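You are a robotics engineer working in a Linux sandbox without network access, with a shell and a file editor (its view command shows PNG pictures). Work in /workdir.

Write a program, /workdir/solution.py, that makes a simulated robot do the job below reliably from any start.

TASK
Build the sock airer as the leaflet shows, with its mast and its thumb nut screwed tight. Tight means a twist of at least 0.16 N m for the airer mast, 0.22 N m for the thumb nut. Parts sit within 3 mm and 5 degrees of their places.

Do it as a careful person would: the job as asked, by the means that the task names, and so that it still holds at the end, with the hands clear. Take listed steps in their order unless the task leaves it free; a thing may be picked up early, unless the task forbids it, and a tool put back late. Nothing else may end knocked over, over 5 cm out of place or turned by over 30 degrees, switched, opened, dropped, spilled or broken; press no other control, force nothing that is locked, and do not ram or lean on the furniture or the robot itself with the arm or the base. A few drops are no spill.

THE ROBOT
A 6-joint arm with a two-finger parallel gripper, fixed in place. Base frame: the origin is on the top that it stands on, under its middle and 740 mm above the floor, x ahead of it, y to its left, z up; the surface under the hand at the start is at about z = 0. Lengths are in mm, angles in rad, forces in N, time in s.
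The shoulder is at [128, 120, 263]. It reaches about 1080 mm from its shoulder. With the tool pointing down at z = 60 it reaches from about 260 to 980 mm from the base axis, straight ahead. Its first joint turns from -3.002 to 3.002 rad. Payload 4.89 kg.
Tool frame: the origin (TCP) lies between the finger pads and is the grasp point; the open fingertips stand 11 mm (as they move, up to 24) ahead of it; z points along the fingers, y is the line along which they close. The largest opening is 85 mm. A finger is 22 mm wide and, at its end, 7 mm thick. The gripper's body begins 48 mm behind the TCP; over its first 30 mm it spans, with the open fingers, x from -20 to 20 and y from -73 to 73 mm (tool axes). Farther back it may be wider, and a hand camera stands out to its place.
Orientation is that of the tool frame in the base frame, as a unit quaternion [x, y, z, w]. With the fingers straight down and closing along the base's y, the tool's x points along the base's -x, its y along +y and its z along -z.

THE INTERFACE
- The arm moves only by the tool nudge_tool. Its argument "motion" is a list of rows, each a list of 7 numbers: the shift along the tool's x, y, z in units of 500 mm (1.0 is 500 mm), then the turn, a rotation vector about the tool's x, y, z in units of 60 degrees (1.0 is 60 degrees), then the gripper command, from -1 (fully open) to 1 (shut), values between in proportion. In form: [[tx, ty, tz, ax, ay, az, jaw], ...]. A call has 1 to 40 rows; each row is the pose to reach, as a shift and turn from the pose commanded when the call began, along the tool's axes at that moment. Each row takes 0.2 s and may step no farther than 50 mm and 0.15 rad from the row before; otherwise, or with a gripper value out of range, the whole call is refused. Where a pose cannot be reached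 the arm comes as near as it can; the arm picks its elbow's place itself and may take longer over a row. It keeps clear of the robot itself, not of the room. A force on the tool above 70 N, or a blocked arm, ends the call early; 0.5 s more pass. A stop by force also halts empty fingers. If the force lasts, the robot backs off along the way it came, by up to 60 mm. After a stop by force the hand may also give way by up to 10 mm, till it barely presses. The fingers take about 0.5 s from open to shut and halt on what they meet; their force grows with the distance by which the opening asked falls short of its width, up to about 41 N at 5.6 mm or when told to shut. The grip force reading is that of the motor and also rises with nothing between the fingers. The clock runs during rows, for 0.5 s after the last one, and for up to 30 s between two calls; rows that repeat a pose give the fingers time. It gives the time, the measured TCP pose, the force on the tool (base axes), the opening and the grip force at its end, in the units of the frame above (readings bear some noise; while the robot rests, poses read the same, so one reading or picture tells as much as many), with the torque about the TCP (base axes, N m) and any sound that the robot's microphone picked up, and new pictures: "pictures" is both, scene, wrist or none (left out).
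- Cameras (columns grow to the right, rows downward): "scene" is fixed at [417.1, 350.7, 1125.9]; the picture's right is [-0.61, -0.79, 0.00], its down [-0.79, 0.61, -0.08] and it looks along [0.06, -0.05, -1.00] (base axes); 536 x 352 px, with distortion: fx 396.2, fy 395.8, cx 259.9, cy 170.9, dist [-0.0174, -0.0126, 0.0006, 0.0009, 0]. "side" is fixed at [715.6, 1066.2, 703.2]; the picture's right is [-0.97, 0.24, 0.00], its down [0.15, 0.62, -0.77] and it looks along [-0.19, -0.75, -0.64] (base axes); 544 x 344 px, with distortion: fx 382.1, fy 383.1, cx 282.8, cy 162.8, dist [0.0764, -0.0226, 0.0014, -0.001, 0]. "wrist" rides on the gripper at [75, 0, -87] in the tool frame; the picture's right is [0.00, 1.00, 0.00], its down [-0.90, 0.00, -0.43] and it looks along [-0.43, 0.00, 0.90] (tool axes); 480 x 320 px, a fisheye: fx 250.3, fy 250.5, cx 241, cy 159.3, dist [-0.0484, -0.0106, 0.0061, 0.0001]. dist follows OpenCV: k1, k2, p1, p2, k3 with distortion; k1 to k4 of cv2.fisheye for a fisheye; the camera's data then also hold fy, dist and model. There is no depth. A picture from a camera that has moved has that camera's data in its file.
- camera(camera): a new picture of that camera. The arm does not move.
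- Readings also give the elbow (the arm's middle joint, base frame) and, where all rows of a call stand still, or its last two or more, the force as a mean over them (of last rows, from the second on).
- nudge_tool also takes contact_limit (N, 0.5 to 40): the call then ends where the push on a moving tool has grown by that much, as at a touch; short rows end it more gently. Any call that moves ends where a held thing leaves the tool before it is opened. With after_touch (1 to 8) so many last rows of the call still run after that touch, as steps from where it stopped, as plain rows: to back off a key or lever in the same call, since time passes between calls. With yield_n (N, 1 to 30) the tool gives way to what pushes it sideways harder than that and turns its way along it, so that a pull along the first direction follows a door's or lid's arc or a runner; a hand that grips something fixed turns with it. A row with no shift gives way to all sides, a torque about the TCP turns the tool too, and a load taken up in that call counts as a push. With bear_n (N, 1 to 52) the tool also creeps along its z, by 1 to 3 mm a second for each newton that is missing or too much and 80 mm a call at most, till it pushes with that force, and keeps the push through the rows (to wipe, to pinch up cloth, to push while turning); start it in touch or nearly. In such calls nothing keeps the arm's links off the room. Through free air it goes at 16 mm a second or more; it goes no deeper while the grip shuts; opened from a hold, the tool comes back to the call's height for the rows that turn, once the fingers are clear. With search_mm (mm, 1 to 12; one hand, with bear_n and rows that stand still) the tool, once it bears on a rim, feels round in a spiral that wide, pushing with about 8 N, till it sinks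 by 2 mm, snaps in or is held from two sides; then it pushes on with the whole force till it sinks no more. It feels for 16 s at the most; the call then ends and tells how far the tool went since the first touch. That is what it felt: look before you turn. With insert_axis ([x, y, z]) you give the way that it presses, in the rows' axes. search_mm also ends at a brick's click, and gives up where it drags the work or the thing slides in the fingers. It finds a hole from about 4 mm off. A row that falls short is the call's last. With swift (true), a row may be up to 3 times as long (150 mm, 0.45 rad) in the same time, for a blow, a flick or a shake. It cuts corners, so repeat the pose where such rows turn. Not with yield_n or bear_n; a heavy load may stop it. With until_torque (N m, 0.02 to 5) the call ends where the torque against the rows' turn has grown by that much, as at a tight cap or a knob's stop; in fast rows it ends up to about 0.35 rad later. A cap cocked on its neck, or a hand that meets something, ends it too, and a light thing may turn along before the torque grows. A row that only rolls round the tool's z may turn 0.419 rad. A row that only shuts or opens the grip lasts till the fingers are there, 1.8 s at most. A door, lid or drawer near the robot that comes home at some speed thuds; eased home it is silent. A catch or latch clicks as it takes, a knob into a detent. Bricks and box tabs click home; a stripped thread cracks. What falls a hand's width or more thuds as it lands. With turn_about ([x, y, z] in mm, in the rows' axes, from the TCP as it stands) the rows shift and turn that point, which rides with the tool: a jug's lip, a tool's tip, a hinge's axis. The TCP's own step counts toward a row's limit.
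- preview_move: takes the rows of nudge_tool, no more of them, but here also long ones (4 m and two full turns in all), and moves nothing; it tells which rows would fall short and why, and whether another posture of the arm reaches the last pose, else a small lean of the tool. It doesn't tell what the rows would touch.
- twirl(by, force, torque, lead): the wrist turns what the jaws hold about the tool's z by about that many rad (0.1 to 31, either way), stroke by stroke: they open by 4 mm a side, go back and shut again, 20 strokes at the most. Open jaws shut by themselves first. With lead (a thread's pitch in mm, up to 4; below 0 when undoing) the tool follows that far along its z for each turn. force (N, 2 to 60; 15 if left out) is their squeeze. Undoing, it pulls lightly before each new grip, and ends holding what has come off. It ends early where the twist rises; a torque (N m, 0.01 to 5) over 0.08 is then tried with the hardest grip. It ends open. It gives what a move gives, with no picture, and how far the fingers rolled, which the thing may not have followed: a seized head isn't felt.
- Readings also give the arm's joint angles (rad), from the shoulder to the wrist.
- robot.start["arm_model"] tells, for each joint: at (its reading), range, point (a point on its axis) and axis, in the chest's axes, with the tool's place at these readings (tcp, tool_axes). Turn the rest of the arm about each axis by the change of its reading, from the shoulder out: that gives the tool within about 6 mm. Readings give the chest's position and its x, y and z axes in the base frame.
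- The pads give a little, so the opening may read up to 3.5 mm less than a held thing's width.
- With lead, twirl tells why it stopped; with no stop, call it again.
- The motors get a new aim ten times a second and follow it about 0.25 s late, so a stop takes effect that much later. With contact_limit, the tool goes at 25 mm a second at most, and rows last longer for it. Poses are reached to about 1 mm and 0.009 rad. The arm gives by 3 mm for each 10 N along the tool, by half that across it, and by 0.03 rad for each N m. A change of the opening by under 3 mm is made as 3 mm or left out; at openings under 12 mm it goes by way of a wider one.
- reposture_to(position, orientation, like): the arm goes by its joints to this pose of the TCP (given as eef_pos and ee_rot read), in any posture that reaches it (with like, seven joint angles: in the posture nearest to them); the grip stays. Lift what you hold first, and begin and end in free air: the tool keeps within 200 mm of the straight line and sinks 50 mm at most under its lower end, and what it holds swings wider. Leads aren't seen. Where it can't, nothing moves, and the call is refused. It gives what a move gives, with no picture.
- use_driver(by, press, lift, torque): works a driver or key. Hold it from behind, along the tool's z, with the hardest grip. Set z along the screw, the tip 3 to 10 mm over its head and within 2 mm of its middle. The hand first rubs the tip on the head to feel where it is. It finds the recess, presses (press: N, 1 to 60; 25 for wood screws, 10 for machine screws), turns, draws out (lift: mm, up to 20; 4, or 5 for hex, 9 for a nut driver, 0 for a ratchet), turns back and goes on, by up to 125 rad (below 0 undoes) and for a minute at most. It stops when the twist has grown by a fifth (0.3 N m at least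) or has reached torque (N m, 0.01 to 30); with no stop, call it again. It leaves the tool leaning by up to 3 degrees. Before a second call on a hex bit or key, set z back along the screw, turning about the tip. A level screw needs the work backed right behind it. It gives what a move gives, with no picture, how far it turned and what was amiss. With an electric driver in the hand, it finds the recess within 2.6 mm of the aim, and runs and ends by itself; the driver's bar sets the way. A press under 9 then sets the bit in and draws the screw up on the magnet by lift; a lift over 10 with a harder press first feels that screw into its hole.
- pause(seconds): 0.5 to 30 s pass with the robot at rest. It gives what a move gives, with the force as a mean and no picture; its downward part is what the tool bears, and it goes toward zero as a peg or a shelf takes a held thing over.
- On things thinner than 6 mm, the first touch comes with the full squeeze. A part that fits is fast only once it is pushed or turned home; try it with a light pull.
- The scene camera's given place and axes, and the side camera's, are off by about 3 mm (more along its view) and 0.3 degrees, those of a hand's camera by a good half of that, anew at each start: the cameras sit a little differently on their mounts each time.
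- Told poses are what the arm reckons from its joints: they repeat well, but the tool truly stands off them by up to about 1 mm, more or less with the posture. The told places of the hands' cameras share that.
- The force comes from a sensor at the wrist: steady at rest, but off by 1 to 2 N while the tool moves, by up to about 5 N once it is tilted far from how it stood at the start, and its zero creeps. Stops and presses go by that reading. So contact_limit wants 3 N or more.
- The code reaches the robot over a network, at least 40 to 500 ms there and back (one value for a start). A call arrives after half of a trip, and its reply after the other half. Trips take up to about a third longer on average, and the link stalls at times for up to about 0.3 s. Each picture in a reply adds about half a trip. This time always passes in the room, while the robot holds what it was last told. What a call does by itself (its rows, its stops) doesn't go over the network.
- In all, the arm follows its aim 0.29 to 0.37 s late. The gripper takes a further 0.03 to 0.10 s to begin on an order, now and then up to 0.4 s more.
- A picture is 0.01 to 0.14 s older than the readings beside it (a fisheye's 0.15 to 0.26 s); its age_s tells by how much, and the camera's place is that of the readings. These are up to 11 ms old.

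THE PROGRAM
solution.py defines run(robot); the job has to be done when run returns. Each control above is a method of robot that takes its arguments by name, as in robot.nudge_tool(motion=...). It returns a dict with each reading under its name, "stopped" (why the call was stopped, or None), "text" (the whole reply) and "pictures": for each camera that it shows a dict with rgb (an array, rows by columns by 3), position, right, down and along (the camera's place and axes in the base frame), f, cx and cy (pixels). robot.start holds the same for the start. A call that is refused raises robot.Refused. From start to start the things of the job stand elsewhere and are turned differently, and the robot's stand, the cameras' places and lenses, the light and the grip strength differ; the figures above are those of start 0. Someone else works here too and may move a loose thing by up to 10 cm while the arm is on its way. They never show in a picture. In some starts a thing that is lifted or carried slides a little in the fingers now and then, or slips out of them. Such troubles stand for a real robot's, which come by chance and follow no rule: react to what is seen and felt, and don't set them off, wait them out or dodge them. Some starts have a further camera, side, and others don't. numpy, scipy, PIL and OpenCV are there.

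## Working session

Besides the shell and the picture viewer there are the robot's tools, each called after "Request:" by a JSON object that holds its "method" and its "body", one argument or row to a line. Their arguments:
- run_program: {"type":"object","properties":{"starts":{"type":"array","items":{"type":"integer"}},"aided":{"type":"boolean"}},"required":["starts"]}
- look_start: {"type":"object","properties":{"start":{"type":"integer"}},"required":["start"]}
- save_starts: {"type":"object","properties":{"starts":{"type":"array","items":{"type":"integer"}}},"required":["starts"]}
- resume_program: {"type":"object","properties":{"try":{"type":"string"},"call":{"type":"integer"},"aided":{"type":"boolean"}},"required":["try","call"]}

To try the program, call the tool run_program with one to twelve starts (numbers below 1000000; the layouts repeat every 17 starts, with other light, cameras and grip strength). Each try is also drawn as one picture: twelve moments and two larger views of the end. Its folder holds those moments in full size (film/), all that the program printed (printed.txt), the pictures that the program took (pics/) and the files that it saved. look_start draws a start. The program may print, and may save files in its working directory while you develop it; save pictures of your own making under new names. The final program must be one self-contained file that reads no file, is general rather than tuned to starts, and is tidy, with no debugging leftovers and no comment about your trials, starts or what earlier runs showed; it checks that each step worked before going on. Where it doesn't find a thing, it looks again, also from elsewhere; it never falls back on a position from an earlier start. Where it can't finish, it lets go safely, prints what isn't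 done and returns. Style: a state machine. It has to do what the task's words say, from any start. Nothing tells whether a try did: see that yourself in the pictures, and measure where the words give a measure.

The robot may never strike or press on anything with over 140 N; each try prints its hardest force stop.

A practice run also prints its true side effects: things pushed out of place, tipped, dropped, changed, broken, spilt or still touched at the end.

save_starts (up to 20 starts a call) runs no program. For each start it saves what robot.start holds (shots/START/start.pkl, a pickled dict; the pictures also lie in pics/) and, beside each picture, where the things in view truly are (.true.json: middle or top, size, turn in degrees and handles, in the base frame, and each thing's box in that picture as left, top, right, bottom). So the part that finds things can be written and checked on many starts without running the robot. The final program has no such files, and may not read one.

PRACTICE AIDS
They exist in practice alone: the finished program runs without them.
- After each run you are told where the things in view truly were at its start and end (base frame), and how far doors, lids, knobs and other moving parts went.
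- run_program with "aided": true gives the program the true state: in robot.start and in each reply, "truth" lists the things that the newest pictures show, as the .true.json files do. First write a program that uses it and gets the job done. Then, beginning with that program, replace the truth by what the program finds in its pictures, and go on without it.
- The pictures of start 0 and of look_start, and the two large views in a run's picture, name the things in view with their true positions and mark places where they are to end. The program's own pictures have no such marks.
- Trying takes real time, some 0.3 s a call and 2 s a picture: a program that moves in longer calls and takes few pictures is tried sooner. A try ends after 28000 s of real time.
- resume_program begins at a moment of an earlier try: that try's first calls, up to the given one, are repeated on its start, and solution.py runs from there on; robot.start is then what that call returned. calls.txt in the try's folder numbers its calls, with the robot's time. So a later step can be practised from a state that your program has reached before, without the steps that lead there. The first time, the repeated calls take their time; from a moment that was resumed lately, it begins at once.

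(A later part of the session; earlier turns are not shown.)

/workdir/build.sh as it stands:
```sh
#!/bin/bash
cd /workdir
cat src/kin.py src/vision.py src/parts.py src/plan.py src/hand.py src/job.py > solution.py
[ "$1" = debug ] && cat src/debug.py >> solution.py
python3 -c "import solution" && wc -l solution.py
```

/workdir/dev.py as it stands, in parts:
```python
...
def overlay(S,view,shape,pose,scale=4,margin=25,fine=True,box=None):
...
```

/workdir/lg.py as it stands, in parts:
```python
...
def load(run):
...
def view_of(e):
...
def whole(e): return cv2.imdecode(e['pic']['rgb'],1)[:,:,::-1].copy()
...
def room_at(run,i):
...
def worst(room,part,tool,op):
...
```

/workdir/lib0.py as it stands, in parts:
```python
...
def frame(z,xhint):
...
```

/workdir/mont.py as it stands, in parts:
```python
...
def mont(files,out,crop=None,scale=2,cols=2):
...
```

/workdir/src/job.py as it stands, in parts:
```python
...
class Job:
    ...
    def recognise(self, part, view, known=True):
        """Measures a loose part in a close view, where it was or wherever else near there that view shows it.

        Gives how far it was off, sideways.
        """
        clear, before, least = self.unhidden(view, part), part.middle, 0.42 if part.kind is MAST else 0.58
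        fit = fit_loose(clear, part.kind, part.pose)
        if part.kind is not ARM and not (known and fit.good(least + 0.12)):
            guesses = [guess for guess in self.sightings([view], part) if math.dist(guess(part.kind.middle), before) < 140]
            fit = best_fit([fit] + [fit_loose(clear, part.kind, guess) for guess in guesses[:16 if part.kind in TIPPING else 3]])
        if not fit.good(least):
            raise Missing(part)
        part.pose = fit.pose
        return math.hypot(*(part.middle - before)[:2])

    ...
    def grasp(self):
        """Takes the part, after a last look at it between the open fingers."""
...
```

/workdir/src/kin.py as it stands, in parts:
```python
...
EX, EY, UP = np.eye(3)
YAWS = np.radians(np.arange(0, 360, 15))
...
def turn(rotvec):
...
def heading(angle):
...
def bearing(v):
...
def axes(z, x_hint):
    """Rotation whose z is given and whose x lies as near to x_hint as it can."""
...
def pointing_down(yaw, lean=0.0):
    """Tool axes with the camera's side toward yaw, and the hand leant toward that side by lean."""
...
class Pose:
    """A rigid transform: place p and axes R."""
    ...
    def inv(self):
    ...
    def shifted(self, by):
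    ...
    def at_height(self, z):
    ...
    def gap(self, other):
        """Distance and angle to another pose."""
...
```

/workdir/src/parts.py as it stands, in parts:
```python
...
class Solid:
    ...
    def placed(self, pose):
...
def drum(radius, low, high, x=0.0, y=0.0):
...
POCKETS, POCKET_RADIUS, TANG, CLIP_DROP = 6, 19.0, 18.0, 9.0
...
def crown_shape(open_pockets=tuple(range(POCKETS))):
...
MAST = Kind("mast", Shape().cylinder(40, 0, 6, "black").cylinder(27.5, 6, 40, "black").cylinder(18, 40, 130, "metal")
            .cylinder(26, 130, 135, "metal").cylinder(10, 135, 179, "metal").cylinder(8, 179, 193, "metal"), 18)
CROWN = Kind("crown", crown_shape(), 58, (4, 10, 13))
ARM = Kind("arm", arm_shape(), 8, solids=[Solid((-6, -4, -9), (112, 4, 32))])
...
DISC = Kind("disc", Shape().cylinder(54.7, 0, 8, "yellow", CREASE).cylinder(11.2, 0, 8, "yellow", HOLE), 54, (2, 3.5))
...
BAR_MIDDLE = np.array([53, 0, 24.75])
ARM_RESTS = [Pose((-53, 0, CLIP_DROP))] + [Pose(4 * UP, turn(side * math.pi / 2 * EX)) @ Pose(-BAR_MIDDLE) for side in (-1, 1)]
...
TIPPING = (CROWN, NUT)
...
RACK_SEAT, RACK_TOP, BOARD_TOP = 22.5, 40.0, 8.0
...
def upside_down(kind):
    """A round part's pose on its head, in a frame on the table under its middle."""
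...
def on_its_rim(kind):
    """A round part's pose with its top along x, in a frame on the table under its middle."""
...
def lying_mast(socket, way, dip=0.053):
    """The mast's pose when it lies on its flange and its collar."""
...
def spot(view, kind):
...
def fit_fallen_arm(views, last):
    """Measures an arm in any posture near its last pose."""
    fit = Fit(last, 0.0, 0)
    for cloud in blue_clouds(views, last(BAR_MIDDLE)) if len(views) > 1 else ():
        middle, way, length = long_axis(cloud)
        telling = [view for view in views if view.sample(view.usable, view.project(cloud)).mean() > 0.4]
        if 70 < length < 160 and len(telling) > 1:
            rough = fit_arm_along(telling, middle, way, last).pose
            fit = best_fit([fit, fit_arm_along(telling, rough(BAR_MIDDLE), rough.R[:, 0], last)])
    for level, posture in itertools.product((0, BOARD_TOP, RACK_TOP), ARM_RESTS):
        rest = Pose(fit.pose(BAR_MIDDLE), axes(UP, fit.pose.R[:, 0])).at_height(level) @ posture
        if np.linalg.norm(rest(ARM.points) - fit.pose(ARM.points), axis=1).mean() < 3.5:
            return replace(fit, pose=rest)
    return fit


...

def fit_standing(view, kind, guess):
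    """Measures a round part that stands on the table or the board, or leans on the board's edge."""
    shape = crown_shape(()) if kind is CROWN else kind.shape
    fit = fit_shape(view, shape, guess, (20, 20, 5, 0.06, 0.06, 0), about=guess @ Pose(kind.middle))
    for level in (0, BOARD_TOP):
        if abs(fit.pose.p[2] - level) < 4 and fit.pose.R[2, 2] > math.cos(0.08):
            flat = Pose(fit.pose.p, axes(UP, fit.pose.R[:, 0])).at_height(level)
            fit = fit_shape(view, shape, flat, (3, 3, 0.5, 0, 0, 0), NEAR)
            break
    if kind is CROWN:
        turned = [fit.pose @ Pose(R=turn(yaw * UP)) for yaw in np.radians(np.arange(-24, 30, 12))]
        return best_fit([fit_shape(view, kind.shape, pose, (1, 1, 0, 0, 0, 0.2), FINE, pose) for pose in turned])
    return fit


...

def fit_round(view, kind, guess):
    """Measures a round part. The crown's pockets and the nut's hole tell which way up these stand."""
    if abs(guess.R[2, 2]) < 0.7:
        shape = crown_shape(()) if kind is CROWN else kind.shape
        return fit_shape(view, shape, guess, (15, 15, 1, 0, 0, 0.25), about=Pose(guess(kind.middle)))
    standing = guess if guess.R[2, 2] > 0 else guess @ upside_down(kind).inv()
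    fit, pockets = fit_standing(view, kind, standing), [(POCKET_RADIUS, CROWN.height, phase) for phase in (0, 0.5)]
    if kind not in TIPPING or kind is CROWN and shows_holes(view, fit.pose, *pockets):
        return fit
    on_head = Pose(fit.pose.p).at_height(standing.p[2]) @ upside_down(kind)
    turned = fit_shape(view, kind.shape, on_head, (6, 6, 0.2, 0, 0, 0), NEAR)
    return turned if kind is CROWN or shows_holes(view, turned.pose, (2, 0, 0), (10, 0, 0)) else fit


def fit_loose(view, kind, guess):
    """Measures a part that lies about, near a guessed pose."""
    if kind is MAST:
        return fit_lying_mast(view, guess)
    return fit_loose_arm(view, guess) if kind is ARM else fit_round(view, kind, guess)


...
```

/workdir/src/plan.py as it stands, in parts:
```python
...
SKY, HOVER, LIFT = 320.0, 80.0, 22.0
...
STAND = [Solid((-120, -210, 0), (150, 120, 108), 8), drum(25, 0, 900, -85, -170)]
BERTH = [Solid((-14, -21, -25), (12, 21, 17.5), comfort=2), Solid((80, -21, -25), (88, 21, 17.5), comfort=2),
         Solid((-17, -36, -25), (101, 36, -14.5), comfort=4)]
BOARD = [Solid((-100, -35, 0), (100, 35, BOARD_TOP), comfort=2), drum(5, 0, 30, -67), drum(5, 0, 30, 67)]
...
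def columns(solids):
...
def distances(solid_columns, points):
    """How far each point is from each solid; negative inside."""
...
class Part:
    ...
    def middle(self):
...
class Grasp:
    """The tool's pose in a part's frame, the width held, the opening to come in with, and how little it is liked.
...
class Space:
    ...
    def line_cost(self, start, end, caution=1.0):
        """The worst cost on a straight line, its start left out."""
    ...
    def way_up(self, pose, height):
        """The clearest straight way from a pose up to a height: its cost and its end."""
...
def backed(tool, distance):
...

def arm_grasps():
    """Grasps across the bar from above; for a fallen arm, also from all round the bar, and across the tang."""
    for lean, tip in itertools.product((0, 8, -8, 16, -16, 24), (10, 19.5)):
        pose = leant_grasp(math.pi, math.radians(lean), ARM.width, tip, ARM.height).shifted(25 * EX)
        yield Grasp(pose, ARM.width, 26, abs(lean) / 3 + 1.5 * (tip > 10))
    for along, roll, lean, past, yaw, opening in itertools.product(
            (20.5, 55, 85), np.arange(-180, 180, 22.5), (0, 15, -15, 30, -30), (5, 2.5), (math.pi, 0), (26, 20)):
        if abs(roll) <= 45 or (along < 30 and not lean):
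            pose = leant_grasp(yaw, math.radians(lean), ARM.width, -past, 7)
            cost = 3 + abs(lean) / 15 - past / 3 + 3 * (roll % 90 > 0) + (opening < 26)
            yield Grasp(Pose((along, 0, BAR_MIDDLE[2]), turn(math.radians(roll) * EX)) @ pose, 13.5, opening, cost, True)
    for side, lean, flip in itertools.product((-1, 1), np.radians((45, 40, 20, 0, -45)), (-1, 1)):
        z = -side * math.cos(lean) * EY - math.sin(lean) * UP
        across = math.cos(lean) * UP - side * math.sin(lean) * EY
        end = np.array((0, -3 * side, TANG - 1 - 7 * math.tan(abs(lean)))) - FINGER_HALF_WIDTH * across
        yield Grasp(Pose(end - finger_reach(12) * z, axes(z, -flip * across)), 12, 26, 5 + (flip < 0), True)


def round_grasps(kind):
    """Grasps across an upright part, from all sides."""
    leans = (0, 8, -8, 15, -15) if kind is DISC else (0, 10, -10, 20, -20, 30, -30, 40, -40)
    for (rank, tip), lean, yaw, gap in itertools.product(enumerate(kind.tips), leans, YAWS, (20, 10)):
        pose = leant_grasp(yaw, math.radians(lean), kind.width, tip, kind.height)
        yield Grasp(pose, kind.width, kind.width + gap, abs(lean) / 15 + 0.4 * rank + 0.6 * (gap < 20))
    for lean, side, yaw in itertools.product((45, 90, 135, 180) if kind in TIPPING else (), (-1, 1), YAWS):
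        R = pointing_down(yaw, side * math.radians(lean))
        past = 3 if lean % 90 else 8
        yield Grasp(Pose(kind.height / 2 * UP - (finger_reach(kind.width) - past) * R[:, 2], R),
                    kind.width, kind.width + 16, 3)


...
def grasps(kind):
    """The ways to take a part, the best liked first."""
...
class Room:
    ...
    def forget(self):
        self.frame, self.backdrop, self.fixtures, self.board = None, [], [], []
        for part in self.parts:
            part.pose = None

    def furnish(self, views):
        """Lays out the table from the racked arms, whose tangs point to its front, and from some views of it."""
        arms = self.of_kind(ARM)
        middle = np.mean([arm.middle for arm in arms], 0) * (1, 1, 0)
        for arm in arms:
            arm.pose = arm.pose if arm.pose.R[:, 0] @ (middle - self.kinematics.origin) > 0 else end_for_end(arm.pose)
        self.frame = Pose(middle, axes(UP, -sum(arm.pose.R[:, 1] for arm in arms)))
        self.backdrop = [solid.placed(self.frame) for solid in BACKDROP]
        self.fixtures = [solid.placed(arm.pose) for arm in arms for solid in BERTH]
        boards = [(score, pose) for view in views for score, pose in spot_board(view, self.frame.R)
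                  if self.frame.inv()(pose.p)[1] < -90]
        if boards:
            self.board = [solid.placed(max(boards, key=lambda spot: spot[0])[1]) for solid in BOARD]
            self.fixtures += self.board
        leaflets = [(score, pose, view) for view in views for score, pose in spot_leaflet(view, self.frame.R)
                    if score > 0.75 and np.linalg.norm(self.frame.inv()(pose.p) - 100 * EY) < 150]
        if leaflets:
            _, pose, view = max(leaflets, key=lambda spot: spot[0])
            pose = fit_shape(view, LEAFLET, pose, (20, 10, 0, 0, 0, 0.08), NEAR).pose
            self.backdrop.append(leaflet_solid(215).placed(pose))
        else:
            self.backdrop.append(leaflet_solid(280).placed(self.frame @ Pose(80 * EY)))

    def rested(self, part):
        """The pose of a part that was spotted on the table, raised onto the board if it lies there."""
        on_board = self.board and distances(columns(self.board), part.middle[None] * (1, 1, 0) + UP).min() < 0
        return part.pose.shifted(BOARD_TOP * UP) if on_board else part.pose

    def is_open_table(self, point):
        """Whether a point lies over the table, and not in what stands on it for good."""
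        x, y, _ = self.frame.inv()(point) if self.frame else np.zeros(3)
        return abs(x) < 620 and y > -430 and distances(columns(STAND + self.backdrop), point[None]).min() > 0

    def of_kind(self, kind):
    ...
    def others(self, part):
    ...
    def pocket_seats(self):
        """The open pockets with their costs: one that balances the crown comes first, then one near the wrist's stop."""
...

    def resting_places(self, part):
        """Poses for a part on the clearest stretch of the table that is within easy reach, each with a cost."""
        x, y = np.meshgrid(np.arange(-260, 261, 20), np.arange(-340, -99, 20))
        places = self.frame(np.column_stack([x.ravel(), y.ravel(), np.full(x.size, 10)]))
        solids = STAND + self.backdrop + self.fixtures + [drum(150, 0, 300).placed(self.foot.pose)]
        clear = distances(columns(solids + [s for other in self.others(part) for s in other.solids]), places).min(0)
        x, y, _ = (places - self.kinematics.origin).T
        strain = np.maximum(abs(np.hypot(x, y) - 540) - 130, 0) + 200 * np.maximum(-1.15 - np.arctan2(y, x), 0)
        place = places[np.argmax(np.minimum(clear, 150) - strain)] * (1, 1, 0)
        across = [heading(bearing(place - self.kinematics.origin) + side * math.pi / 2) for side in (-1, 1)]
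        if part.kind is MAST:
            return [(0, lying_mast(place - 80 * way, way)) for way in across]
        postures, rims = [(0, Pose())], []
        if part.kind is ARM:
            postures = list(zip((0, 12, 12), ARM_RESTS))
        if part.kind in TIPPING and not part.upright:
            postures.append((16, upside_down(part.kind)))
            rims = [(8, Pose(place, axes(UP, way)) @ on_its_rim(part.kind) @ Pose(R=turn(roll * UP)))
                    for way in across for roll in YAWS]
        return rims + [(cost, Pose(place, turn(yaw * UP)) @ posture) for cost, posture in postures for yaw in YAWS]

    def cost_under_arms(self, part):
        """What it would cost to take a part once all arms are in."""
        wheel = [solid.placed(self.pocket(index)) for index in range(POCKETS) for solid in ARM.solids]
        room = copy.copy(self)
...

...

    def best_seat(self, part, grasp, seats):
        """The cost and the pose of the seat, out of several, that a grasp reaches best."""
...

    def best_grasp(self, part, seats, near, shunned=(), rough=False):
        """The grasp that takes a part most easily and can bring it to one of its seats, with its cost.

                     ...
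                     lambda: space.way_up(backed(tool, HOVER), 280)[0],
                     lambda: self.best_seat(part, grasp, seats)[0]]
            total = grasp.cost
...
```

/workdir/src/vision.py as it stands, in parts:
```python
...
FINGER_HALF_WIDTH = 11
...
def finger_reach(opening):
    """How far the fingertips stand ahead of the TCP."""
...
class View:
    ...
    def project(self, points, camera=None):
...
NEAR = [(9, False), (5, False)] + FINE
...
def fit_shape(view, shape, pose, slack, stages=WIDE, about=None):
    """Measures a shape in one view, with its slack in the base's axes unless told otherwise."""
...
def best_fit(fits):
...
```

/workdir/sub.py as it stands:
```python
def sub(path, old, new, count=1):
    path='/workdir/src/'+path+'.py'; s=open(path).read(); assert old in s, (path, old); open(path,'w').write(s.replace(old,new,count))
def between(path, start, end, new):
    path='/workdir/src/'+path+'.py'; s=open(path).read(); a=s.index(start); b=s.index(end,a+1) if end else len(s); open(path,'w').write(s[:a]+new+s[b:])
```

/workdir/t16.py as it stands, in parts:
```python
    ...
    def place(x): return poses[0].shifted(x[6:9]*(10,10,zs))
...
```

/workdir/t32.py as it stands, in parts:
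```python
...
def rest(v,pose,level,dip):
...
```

```bash
cd /workdir && cat > p12.py <<'EOF'
from sub import *
sub('parts','''        if np.linalg.norm(rest(ARM.points) - fit.pose(ARM.points), axis=1).mean() < 3.5:
''','''        ends = BAR_MIDDLE + np.outer((-58, 58), EX)
        if np.linalg.norm(rest(ends) - fit.pose(ends), axis=1).max() < 4 and rest.gap(fit.pose)[1] < 0.55:
''')
between('plan','    def resting_places(self','    def cost_under_arms','''    def clear_places(self, part):
        """The three clearest stretches of the table that are within easy reach, each with a cost."""
        x, y = np.meshgrid(np.arange(-400, 401, 20), np.arange(-340, -59, 20))
        places = self.frame(np.column_stack([x.ravel(), y.ravel(), np.full(x.size, 10)]))
        solids = STAND + self.backdrop + self.fixtures + [drum(150, 0, 300).placed(self.foot.pose)]
        clear = distances(columns(solids + [s for other in self.others(part) for s in other.solids]), places).min(0)
        x, y, _ = (places - self.kinematics.origin).T
        cost = np.maximum(abs(np.hypot(x, y) - 560) - 150, 0) / 40 + 5 * np.maximum(-1.15 - np.arctan2(y, x), 0)
        cost += np.maximum(150 - clear, 0) / 40 + np.maximum(80 - clear, 0)
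        for _ in range(3):
            best = np.argmin(cost)
            yield cost[best], places[best] * (1, 1, 0)
            cost[np.linalg.norm(places - places[best], axis=1) < 100] = math.inf

    def rests(self, part, place):
        """Poses for a part at a place on the table. Those that it cannot be fitted from cost more."""
        across = [heading(bearing(place - self.kinematics.origin) + side * math.pi / 2) for side in (-1, 1)]
        frames = [Pose(place, turn(yaw * UP)) for yaw in YAWS]
        if part.kind is MAST:
            return [(0, lying_mast(place - 80 * way, way)) for way in across]
        if part.kind is ARM:
            space = self.space(26, part)
            pinches = [grasp.pose for grasp in tang_grasps([40])]
            lying = [frame @ posture for frame in frames[::2] for posture in ARM_RESTS[1:]]
            return [(0, frame @ ARM_RESTS[0]) for frame in frames] + [
                (12 + min(space.cost(backed(pose @ pinch, 10), 2) for pinch in pinches), pose) for pose in lying]
        if part.kind in TIPPING and not part.upright:
            rims = [Pose(place, axes(UP, way)) @ on_its_rim(part.kind) for way in across]
            return [(0, frame) for frame in frames] + [(16, frame @ upside_down(part.kind)) for frame in frames] + [
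                (8, rim @ Pose(R=turn(roll * UP))) for rim in rims for roll in YAWS]
        return [(0, frame) for frame in frames]

    def resting_places(self, part):
        """Poses to lay a part down in, each with a cost."""
        places = list(self.clear_places(part))
        return [(cost + remote - places[0][0], pose) for remote, place in places for cost, pose in self.rests(part, place)]

''')
between('plan','    for side, lean, flip in','def round_grasps','''    yield from tang_grasps((45, 40, 20, 0, -45))


''')
sub('plan','def arm_grasps():','''def tang_grasps(leans):
    """Pinches of the tang of an arm that lies on its side, leant toward its top so that it can be stood up."""
    for side, lean, flip in itertools.product((-1, 1), np.radians(leans), (-1, 1)):
        z = -side * math.cos(lean) * EY - math.sin(lean) * UP
        across = math.cos(lean) * UP - side * math.sin(lean) * EY
        end = np.array((0, -3 * side, TANG - 1 - 7 * math.tan(abs(lean)))) - FINGER_HALF_WIDTH * across
        yield Grasp(Pose(end - finger_reach(12) * z, axes(z, -flip * across)), 12, 26, 5 + (flip < 0), True)


def arm_grasps():''')
between('plan','    def best_seat(self','    def best_grasp','''    def best_seat(self, part, grasp, seats, limit=math.inf):
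        """The cost and the pose of the seat, out of several, that a grasp reaches best; None if all cost too much."""
        space, best = self.space(grasp.opening, part), (limit, None)
        for cost, seat in sorted(seats, key=lambda option: option[0]):
            if cost >= best[0]:
                break
            tool = seat @ grasp.pose
            cost += abs(tool.R[2, 1])
            for pose, caution in ((tool, 0.2), (backed(tool, 40), 1), (tool.shifted(HOVER * UP), 2)):
                cost += space.cost(pose, caution) if cost < best[0] else 0
            best = min(best, (cost, seat), key=lambda option: option[0])
        return best

''')
sub('plan','lambda: self.best_seat(part, grasp, seats)[0]]','lambda: self.best_seat(part, grasp, seats, best[0] - total + 1e-6)[0]]')
EOF
python3 p12.py && ./build.sh debug && cat > t48.py <<'EOF'
from lg import *
import time
L,room=room_at('39_56',int(sys.argv[1]))
for part in room.of_kind(ARM):
    if not part.fitted and abs(part.pose.R[2,2])<0.7:
        f=part.pose; part.pose=min((Pose(f(BAR_MIDDLE),axes(UP,f.R[:,0])).at_height(0)@p for p in ARM_RESTS),key=lambda r:r.gap(f)[1])
        t=time.time(); R=room.resting_places(part); print(part.middle.round(),[(round(c,1),p.round()) for c,p in room.clear_places(part)],time.time()-t)
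        c,g=room.best_grasp(part,R,Pose(R=pointing_down(0)),rough=True); print('  cost',c,g.pose.p,g.pose.R[:,2],time.time()-t)
        c,s=room.best_seat(part,g,R); print('  seat',c,s(BAR_MIDDLE).round(),s.R[:,2])
        if s.R[2,2]<0.5:
            part.pose=s; R=room.resting_places(part); c,g=room.best_grasp(part,R,Pose(R=pointing_down(0)),rough=True); c2,s=room.best_seat(part,g,R); print('  next',c,g.pose.R[:,2],s(BAR_MIDDLE).round(),s.R[:,2],time.time()-t)
        part.pose=s; c,g=room.best_grasp(part,room.pocket_seats(),Pose(R=pointing_down(0))); print('  final',c)
EOF
python3 t48.py 41; python3 t48.py 90
```

```text
1936 solution.py
[717. 334.   4.] [(np.float64(2.0), array([676., 381.,   0.])), (np.float64(3.1), array([747., 452.,   0.])), (np.float64(3.8), array([648., 551.,   0.]))] 0.07575225830078125
  cost 14.755647036284207 [ 20.5  -21.5   24.75] [ 0.  1. -0.] 0.41942763328552246
  seat 12.0 [676. 381.   4.] [0. 1. 0.]
  next 6.79506731933417 [ 0.    0.77 -0.64] [676. 381.  34.] [0. 0. 1.] 0.7889299392700195
  final 2.5507659715939477
[485. 100.   4.] [(np.float64(3.6), array([690., 480.,   0.])), (np.float64(3.8), array([676., 579.,   0.])), (np.float64(4.8), array([775., 537.,   0.]))] 0.0491790771484375
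  cost 14.653699702193812 [ 20.5  -21.5   24.75] [ 0.  1. -0.] 0.3340423107147217
  seat 12.0 [690. 480.   4.] [-0. -1.  0.]
  next 6.79506731933417 [ 0.    0.77 -0.64] [690. 480.  34.] [0. 0. 1.] 0.6270363330841064
  final 4.805141971627608
[683. 219.   4.] [(np.float64(1.9), array([676., 381.,   0.])), (np.float64(3.1), array([747., 452.,   0.])), (np.float64(3.8), array([648., 551.,   0.]))] 0.06935548782348633Traceback (most recent call last):
  File "/workdir/t48.py", line 8, in <module>
    c,g=room.best_grasp(part,R,Pose(R=pointing_down(0)),rough=True); print('  cost',c,g.pose.p,g.pose.R[:,2],time.time()-t)
                                                                                      ^^^^^^
AttributeError: 'NoneType' object has no attribute 'pose'
```

```bash
cd /workdir && grep -n "^[A-Z_]* disc\|TROUBLE\|fit disc\|grip" runs/039_start52/log.txt | tail -42 | cut -c1-140
```

```text
260:      fit disc 0.83 119 moved [1.26 0.49 0.61] [0. 0. 0.] at [ 235.8 -796.3    0.6]
261:GRASP disc call 221 t 529
262:  TROUBLE Trouble('there is no room to take it')
263:RECOVER disc call 221 t 530
264:CHOOSE disc call 223 t 532
265:LOOK disc call 223 t 532
267:      fit disc 0.96 134 moved [-1.14 -0.68  1.6 ] [ 0. -4. -0.] at [ 234.6 -797.     2.2]
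268:      fit disc 0.87 125 moved [0.36 0.2  0.33] [0. 0. 0.] at [ 235.  -796.8    0.3]
269:GRASP disc call 225 t 535
270:  TROUBLE Trouble('there is no room to take it')
271:RECOVER disc call 225 t 536
272:CHOOSE disc call 227 t 538
273:LOOK disc call 227 t 538
275:      fit disc 0.94 132 moved [-0.13  0.07  1.66] [ 0.9 -3.9 -0. ] at [ 234.9 -796.7    2. ]
276:      fit disc 0.90 128 moved [0.27 0.12 0.31] [0. 0. 0.] at [ 235.2 -796.6    0.3]
277:GRASP disc call 229 t 542
278:  TROUBLE Trouble('there is no room to take it')
279:RECOVER disc call 229 t 543
280:CHOOSE disc call 231 t 545
281:LOOK disc call 231 t 545
283:      fit disc 0.96 134 moved [-0.13 -0.3   1.79] [ 0.9 -4.7  0. ] at [ 235.  -796.9    2.1]
284:GRASP disc call 233 t 549
285:  TROUBLE Trouble('there is no room to take it')
286:RECOVER disc call 233 t 550
287:CHOOSE disc call 235 t 552
288:LOOK disc call 235 t 552
290:      fit disc 0.96 135 moved [ 0.05 -0.06 -0.14] [ 0.5 -0.4  0. ] at [ 235.1 -796.9    2. ]
291:GRASP disc call 237 t 555
293:      fit disc 0.90 127 moved [-0.97 -0.78  3.64] [-2.6  4.1 -0.1] at [ 234.1 -797.7    5.6]
294:      fit disc 0.85 120 moved [-0.6   0.75 -0.73] [0. 0. 0.] at [ 233.5 -797.     7.3]
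295:    grip [ 1.3  -2.25 25.03] [-0.07  0.12 -0.99] open 74 cost 0.9 w 53.6 aside False rough False
296:AIM disc call 243 t 567
298:      fit disc 0.86 100 moved [ 0.15  0.25 -0.2 ] [ 0. -0.  0.] at [ 376.7 -541.7  254.9]
299:      fit disc 0.89 103 moved [ 0.49 -0.35 -1.43] [-0.4 -0.3  0. ] at [ 377.1 -542.3  253.7]
301:    grip [ 1.18 -2.5  25.22] [-0.07  0.12 -0.99] seat [ 374.96 -540.    209.5 ]
302:INSERT disc call 245 t 571
305:RELEASE disc call 251 t 582
306:CHECK disc call 253 t 585
308:      fit disc 0.79 111 moved [-0.09  0.34  0.3 ] [-0.4 -0.8  0. ] at [ 374.9 -539.7  209.8]
309:CHOOSE disc call 254 t 586
320:    grip [-1.35  2.34 28.56] [ 0.09 -0.15 -0.98] open 54 cost 0.7 w 33.6 aside False rough False
326:    grip [-1.43  1.88 28.57] [ 0.09 -0.15 -0.98] seat [ 374.84 -539.6   225.  ]
```

```bash
cd /workdir && sed -n 1,32p runs/039_start52/log.txt | cut -c1-150 | grep -v "fit\|view"; sed -n 252,262p runs/039_start52/log.txt | cut -c1-150; python3 - <<'EOF'
from lg import *
L,_=load('39_52')
i=[k for k,e in enumerate(L) if e['part']=='disc'][0]
L,room=room_at('39_52',i); d=room.of_kind(DISC)[0]
print(i,d.pose.p,room.board[0].pose.inv()(d.middle), room.board[0].pose.p)
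v=view_of(L[i]); im=whole(L[i]); 
for q in [(-100,-35,8),(100,-35,8),(100,35,8),(-100,35,8)]: cv2.circle(im,tuple(v.project(room.board[0].pose(q)).astype(int)),3,(255,0,255),-1)
mont([im,overlay(S,v,DISC.shape,Pose((235.8,-796.3,0.6)),scale=3,margin=12),overlay(S,v,DISC.shape,Pose((233,-797,8)),scale=3,margin=12)],'v/a.png',scale=1,cols=3)
for z in (0,4,8):
    f=fit_shape(v,DISC.shape,Pose((234,-797,z)),(6,6,0,0,0,0),NEAR); print(z,f.share,f.count,f.pose.p)
EOF
```

```text
SURVEY foot call 0 t 0
    foot [ 370. -550.    0.]
    dish [ 136. -433.    0.]
    mast [ 111. -592.   20.]
    crown [ 213. -232.    0.]
    arm [ 364. -317.   22.]
    arm [ 364. -275.   22.]
    arm [ 365. -828.   22.]
    arm [ 364. -221.   22.]
    arm [ 367. -743.   22.]
    arm [ 367. -785.   22.]
    disc [ 236. -801.    8.]
    nut [ 208. -568.    0.]
    fixtures 21 [array([ 267., -164.,    0.]), array([-50.,  97.,   0.])]
CALIBRATE foot call 14 t 39
RELEASE arm call 216 t 522
CHECK arm call 218 t 525
    view 49 wrist_view call 219 tcp [ 418.6 -525.9  261.3]
      fit arm 0.91 249 moved [ 2.21  0.23 -3.48] [0.2 1.3 0.2] at [ 396.1 -534.3  173.6]
CHOOSE arm call 219 t 525
LOOK disc call 219 t 525
    view 50 wrist_view call 221 tcp [ 232.8 -801.6  110.1]
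      fit disc 0.88 126 moved [ 1.32  4.29 -4.01] [-0.4 -2.6  0. ] at [ 234.5 -796.8    4. ]
      fit disc 0.83 119 moved [1.26 0.49 0.61] [0. 0. 0.] at [ 235.8 -796.3    0.6]
GRASP disc call 221 t 529
  TROUBLE Trouble('there is no room to take it')
50 [ 233.21 -801.09    8.  ] [  5.58 -21.31  12.24] [ 254.54 -795.33    0.  ]
0 0.7569444444444444 109 [ 236.06 -796.23    0.  ]
4 0.8888888888888888 128 [ 234.36 -796.76    4.  ]
8 0.8402777777777778 121 [ 232.82 -797.31    8.  ]
```

View /workdir/v/a.png

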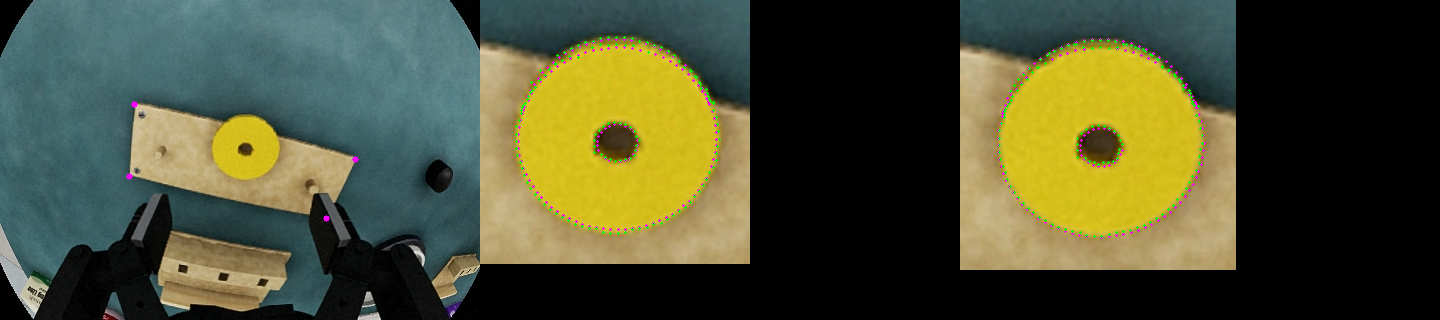

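```bash
cd /workdir && cat > p13.py <<'EOF'
from sub import *
between('parts','def fit_standing','    if kind is CROWN:\n        turned','''def fit_standing(view, kind, guess, levels):
    """Measures a round part that stands or leans; levels(place, radius) gives the heights that it can stand flat at."""
    shape = crown_shape(()) if kind is CROWN else kind.shape
    fit = fit_shape(view, shape, guess, (20, 20, 5, 0.06, 0.06, 0), about=guess @ Pose(kind.middle))
    level = min(levels(fit.pose.p, kind.radius), key=lambda level: abs(level - fit.pose.p[2]), default=math.inf)
    if abs(fit.pose.p[2] - level) < 7.5 and fit.pose.R[2, 2] > math.cos(0.1):
        flat = Pose(fit.pose.p, axes(UP, fit.pose.R[:, 0])).at_height(level)
        fit = fit_shape(view, shape, flat, (4, 4, 0.3, 0, 0, 0), NEAR)
''')
sub('parts','def fit_round(view, kind, guess):','def fit_round(view, kind, guess, levels):')
sub('parts','''    fit, pockets = fit_standing(view, kind, standing), [(POCKET_RADIUS, CROWN.height, phase) for phase in (0, 0.5)]
''','''    fit = fit_standing(view, kind, standing, levels)
    pockets = [(POCKET_RADIUS, CROWN.height, phase) for phase in (0, 0.5)]
''')
sub('parts','def fit_loose(view, kind, guess):','def fit_loose(view, kind, guess, levels):')
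sub('parts','else fit_round(view, kind, guess)','else fit_round(view, kind, guess, levels)')
sub('job','fit = fit_loose(clear, part.kind, part.pose)','fit = fit_loose(clear, part.kind, part.pose, self.room.levels)')
sub('job','''            fit = best_fit([fit] + [fit_loose(clear, part.kind, guess) for guess in guesses[:16 if part.kind in TIPPING else 3]])''',
'''            guesses = guesses[:16 if part.kind in TIPPING else 3]
            fit = best_fit([fit] + [fit_loose(clear, part.kind, guess, self.room.levels) for guess in guesses])''')
between('plan','    def rested(self','    def is_open_table','''    def from_plates(self, place):
        """How far a place lies beside the nearest flat plate, the board or a rack's base; negative over one."""
        plates = [replace(solid, low=(*solid.low[:2], -99), high=(*solid.high[:2], 99)) for solid in self.plates]
        return distances(columns(plates), place[None]).min() if plates else math.inf

    def rested(self, part):
        """The pose of a part that was spotted on the table, raised if it lies on a plate."""
        return part.pose.shifted(BOARD_TOP * UP * (part.kind is not ARM and self.from_plates(part.middle) < 0))

    def levels(self, place, radius):
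        """The heights that a round part can stand flat at, in a place."""
        gap = self.from_plates(place * (1, 1, 0))
        return [0.0] * int(gap > radius - 12) + [BOARD_TOP] * int(gap < 10 or len(self.plates) == POCKETS)

''')
sub('plan','self.frame, self.backdrop, self.fixtures, self.board = None, [], [], []','self.frame, self.backdrop, self.fixtures, self.plates = None, [], [], []')
sub('plan','''        boards = [(score''','''        self.plates = [BERTH[-1].placed(arm.pose) for arm in arms]
        boards = [(score''')
sub('plan','''            self.board = [solid.placed(max(boards, key=lambda spot: spot[0])[1]) for solid in BOARD]
            self.fixtures += self.board
''','''            board = [solid.placed(max(boards, key=lambda spot: spot[0])[1]) for solid in BOARD]
            self.fixtures += board
            self.plates.append(board[0])
''')
sub('plan','if abs(roll) <= 45 or (along < 30 and not lean):','if abs(roll) <= 45 or (along < 30 and abs(lean) < 20):')
sub('plan','tang_grasps((45, 40, 20, 0, -45))','tang_grasps((45, 40, 20, 0, -20, -45))')
EOF
python3 p13.py && ./build.sh debug && cat > t49.py <<'EOF'
from lg import *
L,room=room_at('39_56',90)
part=[p for p in room.of_kind(ARM) if not p.fitted and abs(p.middle[0]-683)<10][0]
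f=part.pose; part.pose=min((Pose(f(BAR_MIDDLE),axes(UP,f.R[:,0])).at_height(0)@p for p in ARM_RESTS),key=lambda r:r.gap(f)[1])
seen=0
for g in grasps(ARM):
    tool=part.pose@g.pose
    if tool.R[2,2]<-0.9 and g.opening==26 and seen<8:
        sp=room.space(g.opening,part); seen+=1
        print(g.pose.p.round(),'%.1f'%g.cost,worst(room,part,tool,g.opening)[:10],worst(room,part,tool,g.opening)[50:],'| line %.1f up %.1f'%(sp.line_cost(tool,backed(tool,HOVER)),sp.way_up(backed(tool,HOVER),280)[0]))
print(room.best_grasp(part,room.resting_places(part),Pose(R=pointing_down(0)),rough=True)[0])
EOF
python3 t49.py
```

```text
1948 solution.py
[ 20. -19.  25.] 1.3 cost 100.0  hand gap -0.7 ball [-11. -13.  24.   0.] solid at [0. 0. 0.] high [2000. 2000.    0.] | line 0.3 up 0.2
[ 20. -19.  25.] 1.3 cost 100.0 gap -0.7 ball [-11. -13.  24.   0.] solid at [0. 0. 0.] high [2000. 2000.    0.] | line 0.3 up 0.2
[ 20. -22.  25.] 2.2 cost 50.1  hand gap 8.5 ball [   0.    0. -165.   44.] solid at [504. 238. 180.] high [112.   4.  32.] | line 0.2 up 0.1
[ 20. -22.  25.] 2.2 cost 50.1  ap 8.5 ball [   0.    0. -165.   44.] solid at [504. 238. 180.] high [112.   4.  32.] | line 0.2 up 0.1
[ 16. -21.  25.] 2.3 cost 100.0  hand gap -8.1 ball [   0.    0. -165.   44.] solid at [504. 238. 180.] high [112.   4.  32.] | line 50.0 up 50.0
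[ 25. -21.  25.] 2.3 cost 57.2  ap -0.7 ball [ 11. -13.  24.   0.] solid at [0. 0. 0.] high [2000. 2000.    0.] | line 0.0 up 0.0
[ 25. -21.  25.] 2.3 cost 57.2  hand gap -0.7 ball [-11. -13.  24.   0.] solid at [0. 0. 0.] high [2000. 2000.    0.] | line 0.0 up 0.0
[ 16. -21.  25.] 2.3 cost 100.0 gap -8.1 ball [   0.    0. -165.   44.] solid at [504. 238. 180.] high [112.   4.  32.] | line 50.0 up 50.0
19.10680054200684
```

```bash
cd /workdir && cat build.sh && wc -l src/*.py solution.py && ls
```

```text
#!/bin/bash
cd /workdir
cat src/kin.py src/vision.py src/parts.py src/plan.py src/hand.py src/job.py > solution.py
[ "$1" = debug ] && cat src/debug.py >> solution.py
python3 -c "import solution" && wc -l solution.py
    94 src/debug.py
   126 src/hand.py
   520 src/job.py
   154 src/kin.py
   334 src/parts.py
   387 src/plan.py
   333 src/vision.py
    52 src/x_arm.py
     1 src/x_model.py
    13 src/x_util.py
  1948 solution.py
  3962 total
build.sh
dev.py
e1.py
e2.py
e3.py
e4.py
ex1.py
ex2.py
ex3.py
ex4.py
ex5.py
ex6.py
ex7.py
ex8.py
ex9.py
geo.py
lay.py
lg.py
lib0.py
mont.py
p1.py
p10.py
p11.py
p12.py
p13.py
p2.py
p3.py
p4.py
p5.py
p6.py
p7.py
p8.py
p9.py
pics
resume.txt
runs
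seed.txt
shots
solution.py
src
src_bak_026
src_bak_031
src_bak_033
start0
sub.py
t1.py
t10.py
t11.py
t12.py
t13.py
t14.py
t15.py
t16.py
t17.py
t18.py
t19.py
t2.py
t20.py
t21.py
t22.py
t23.py
t24.py
t25.py
t26.py
t27.py
t28.py
t29.py
t3.py
t30.py
t31.py
t32.py
t33.py
t34.py
t35.py
t36.py
t37.py
t38.py
t39.py
t4.py
t40.py
t41.py
t42.py
t43.py
t44.py
t45.py
t46.py
t47.py
t48.py
t49.py
t5.py
t6.py
t7.py
t8.py
t9.py
tr.py
v
```

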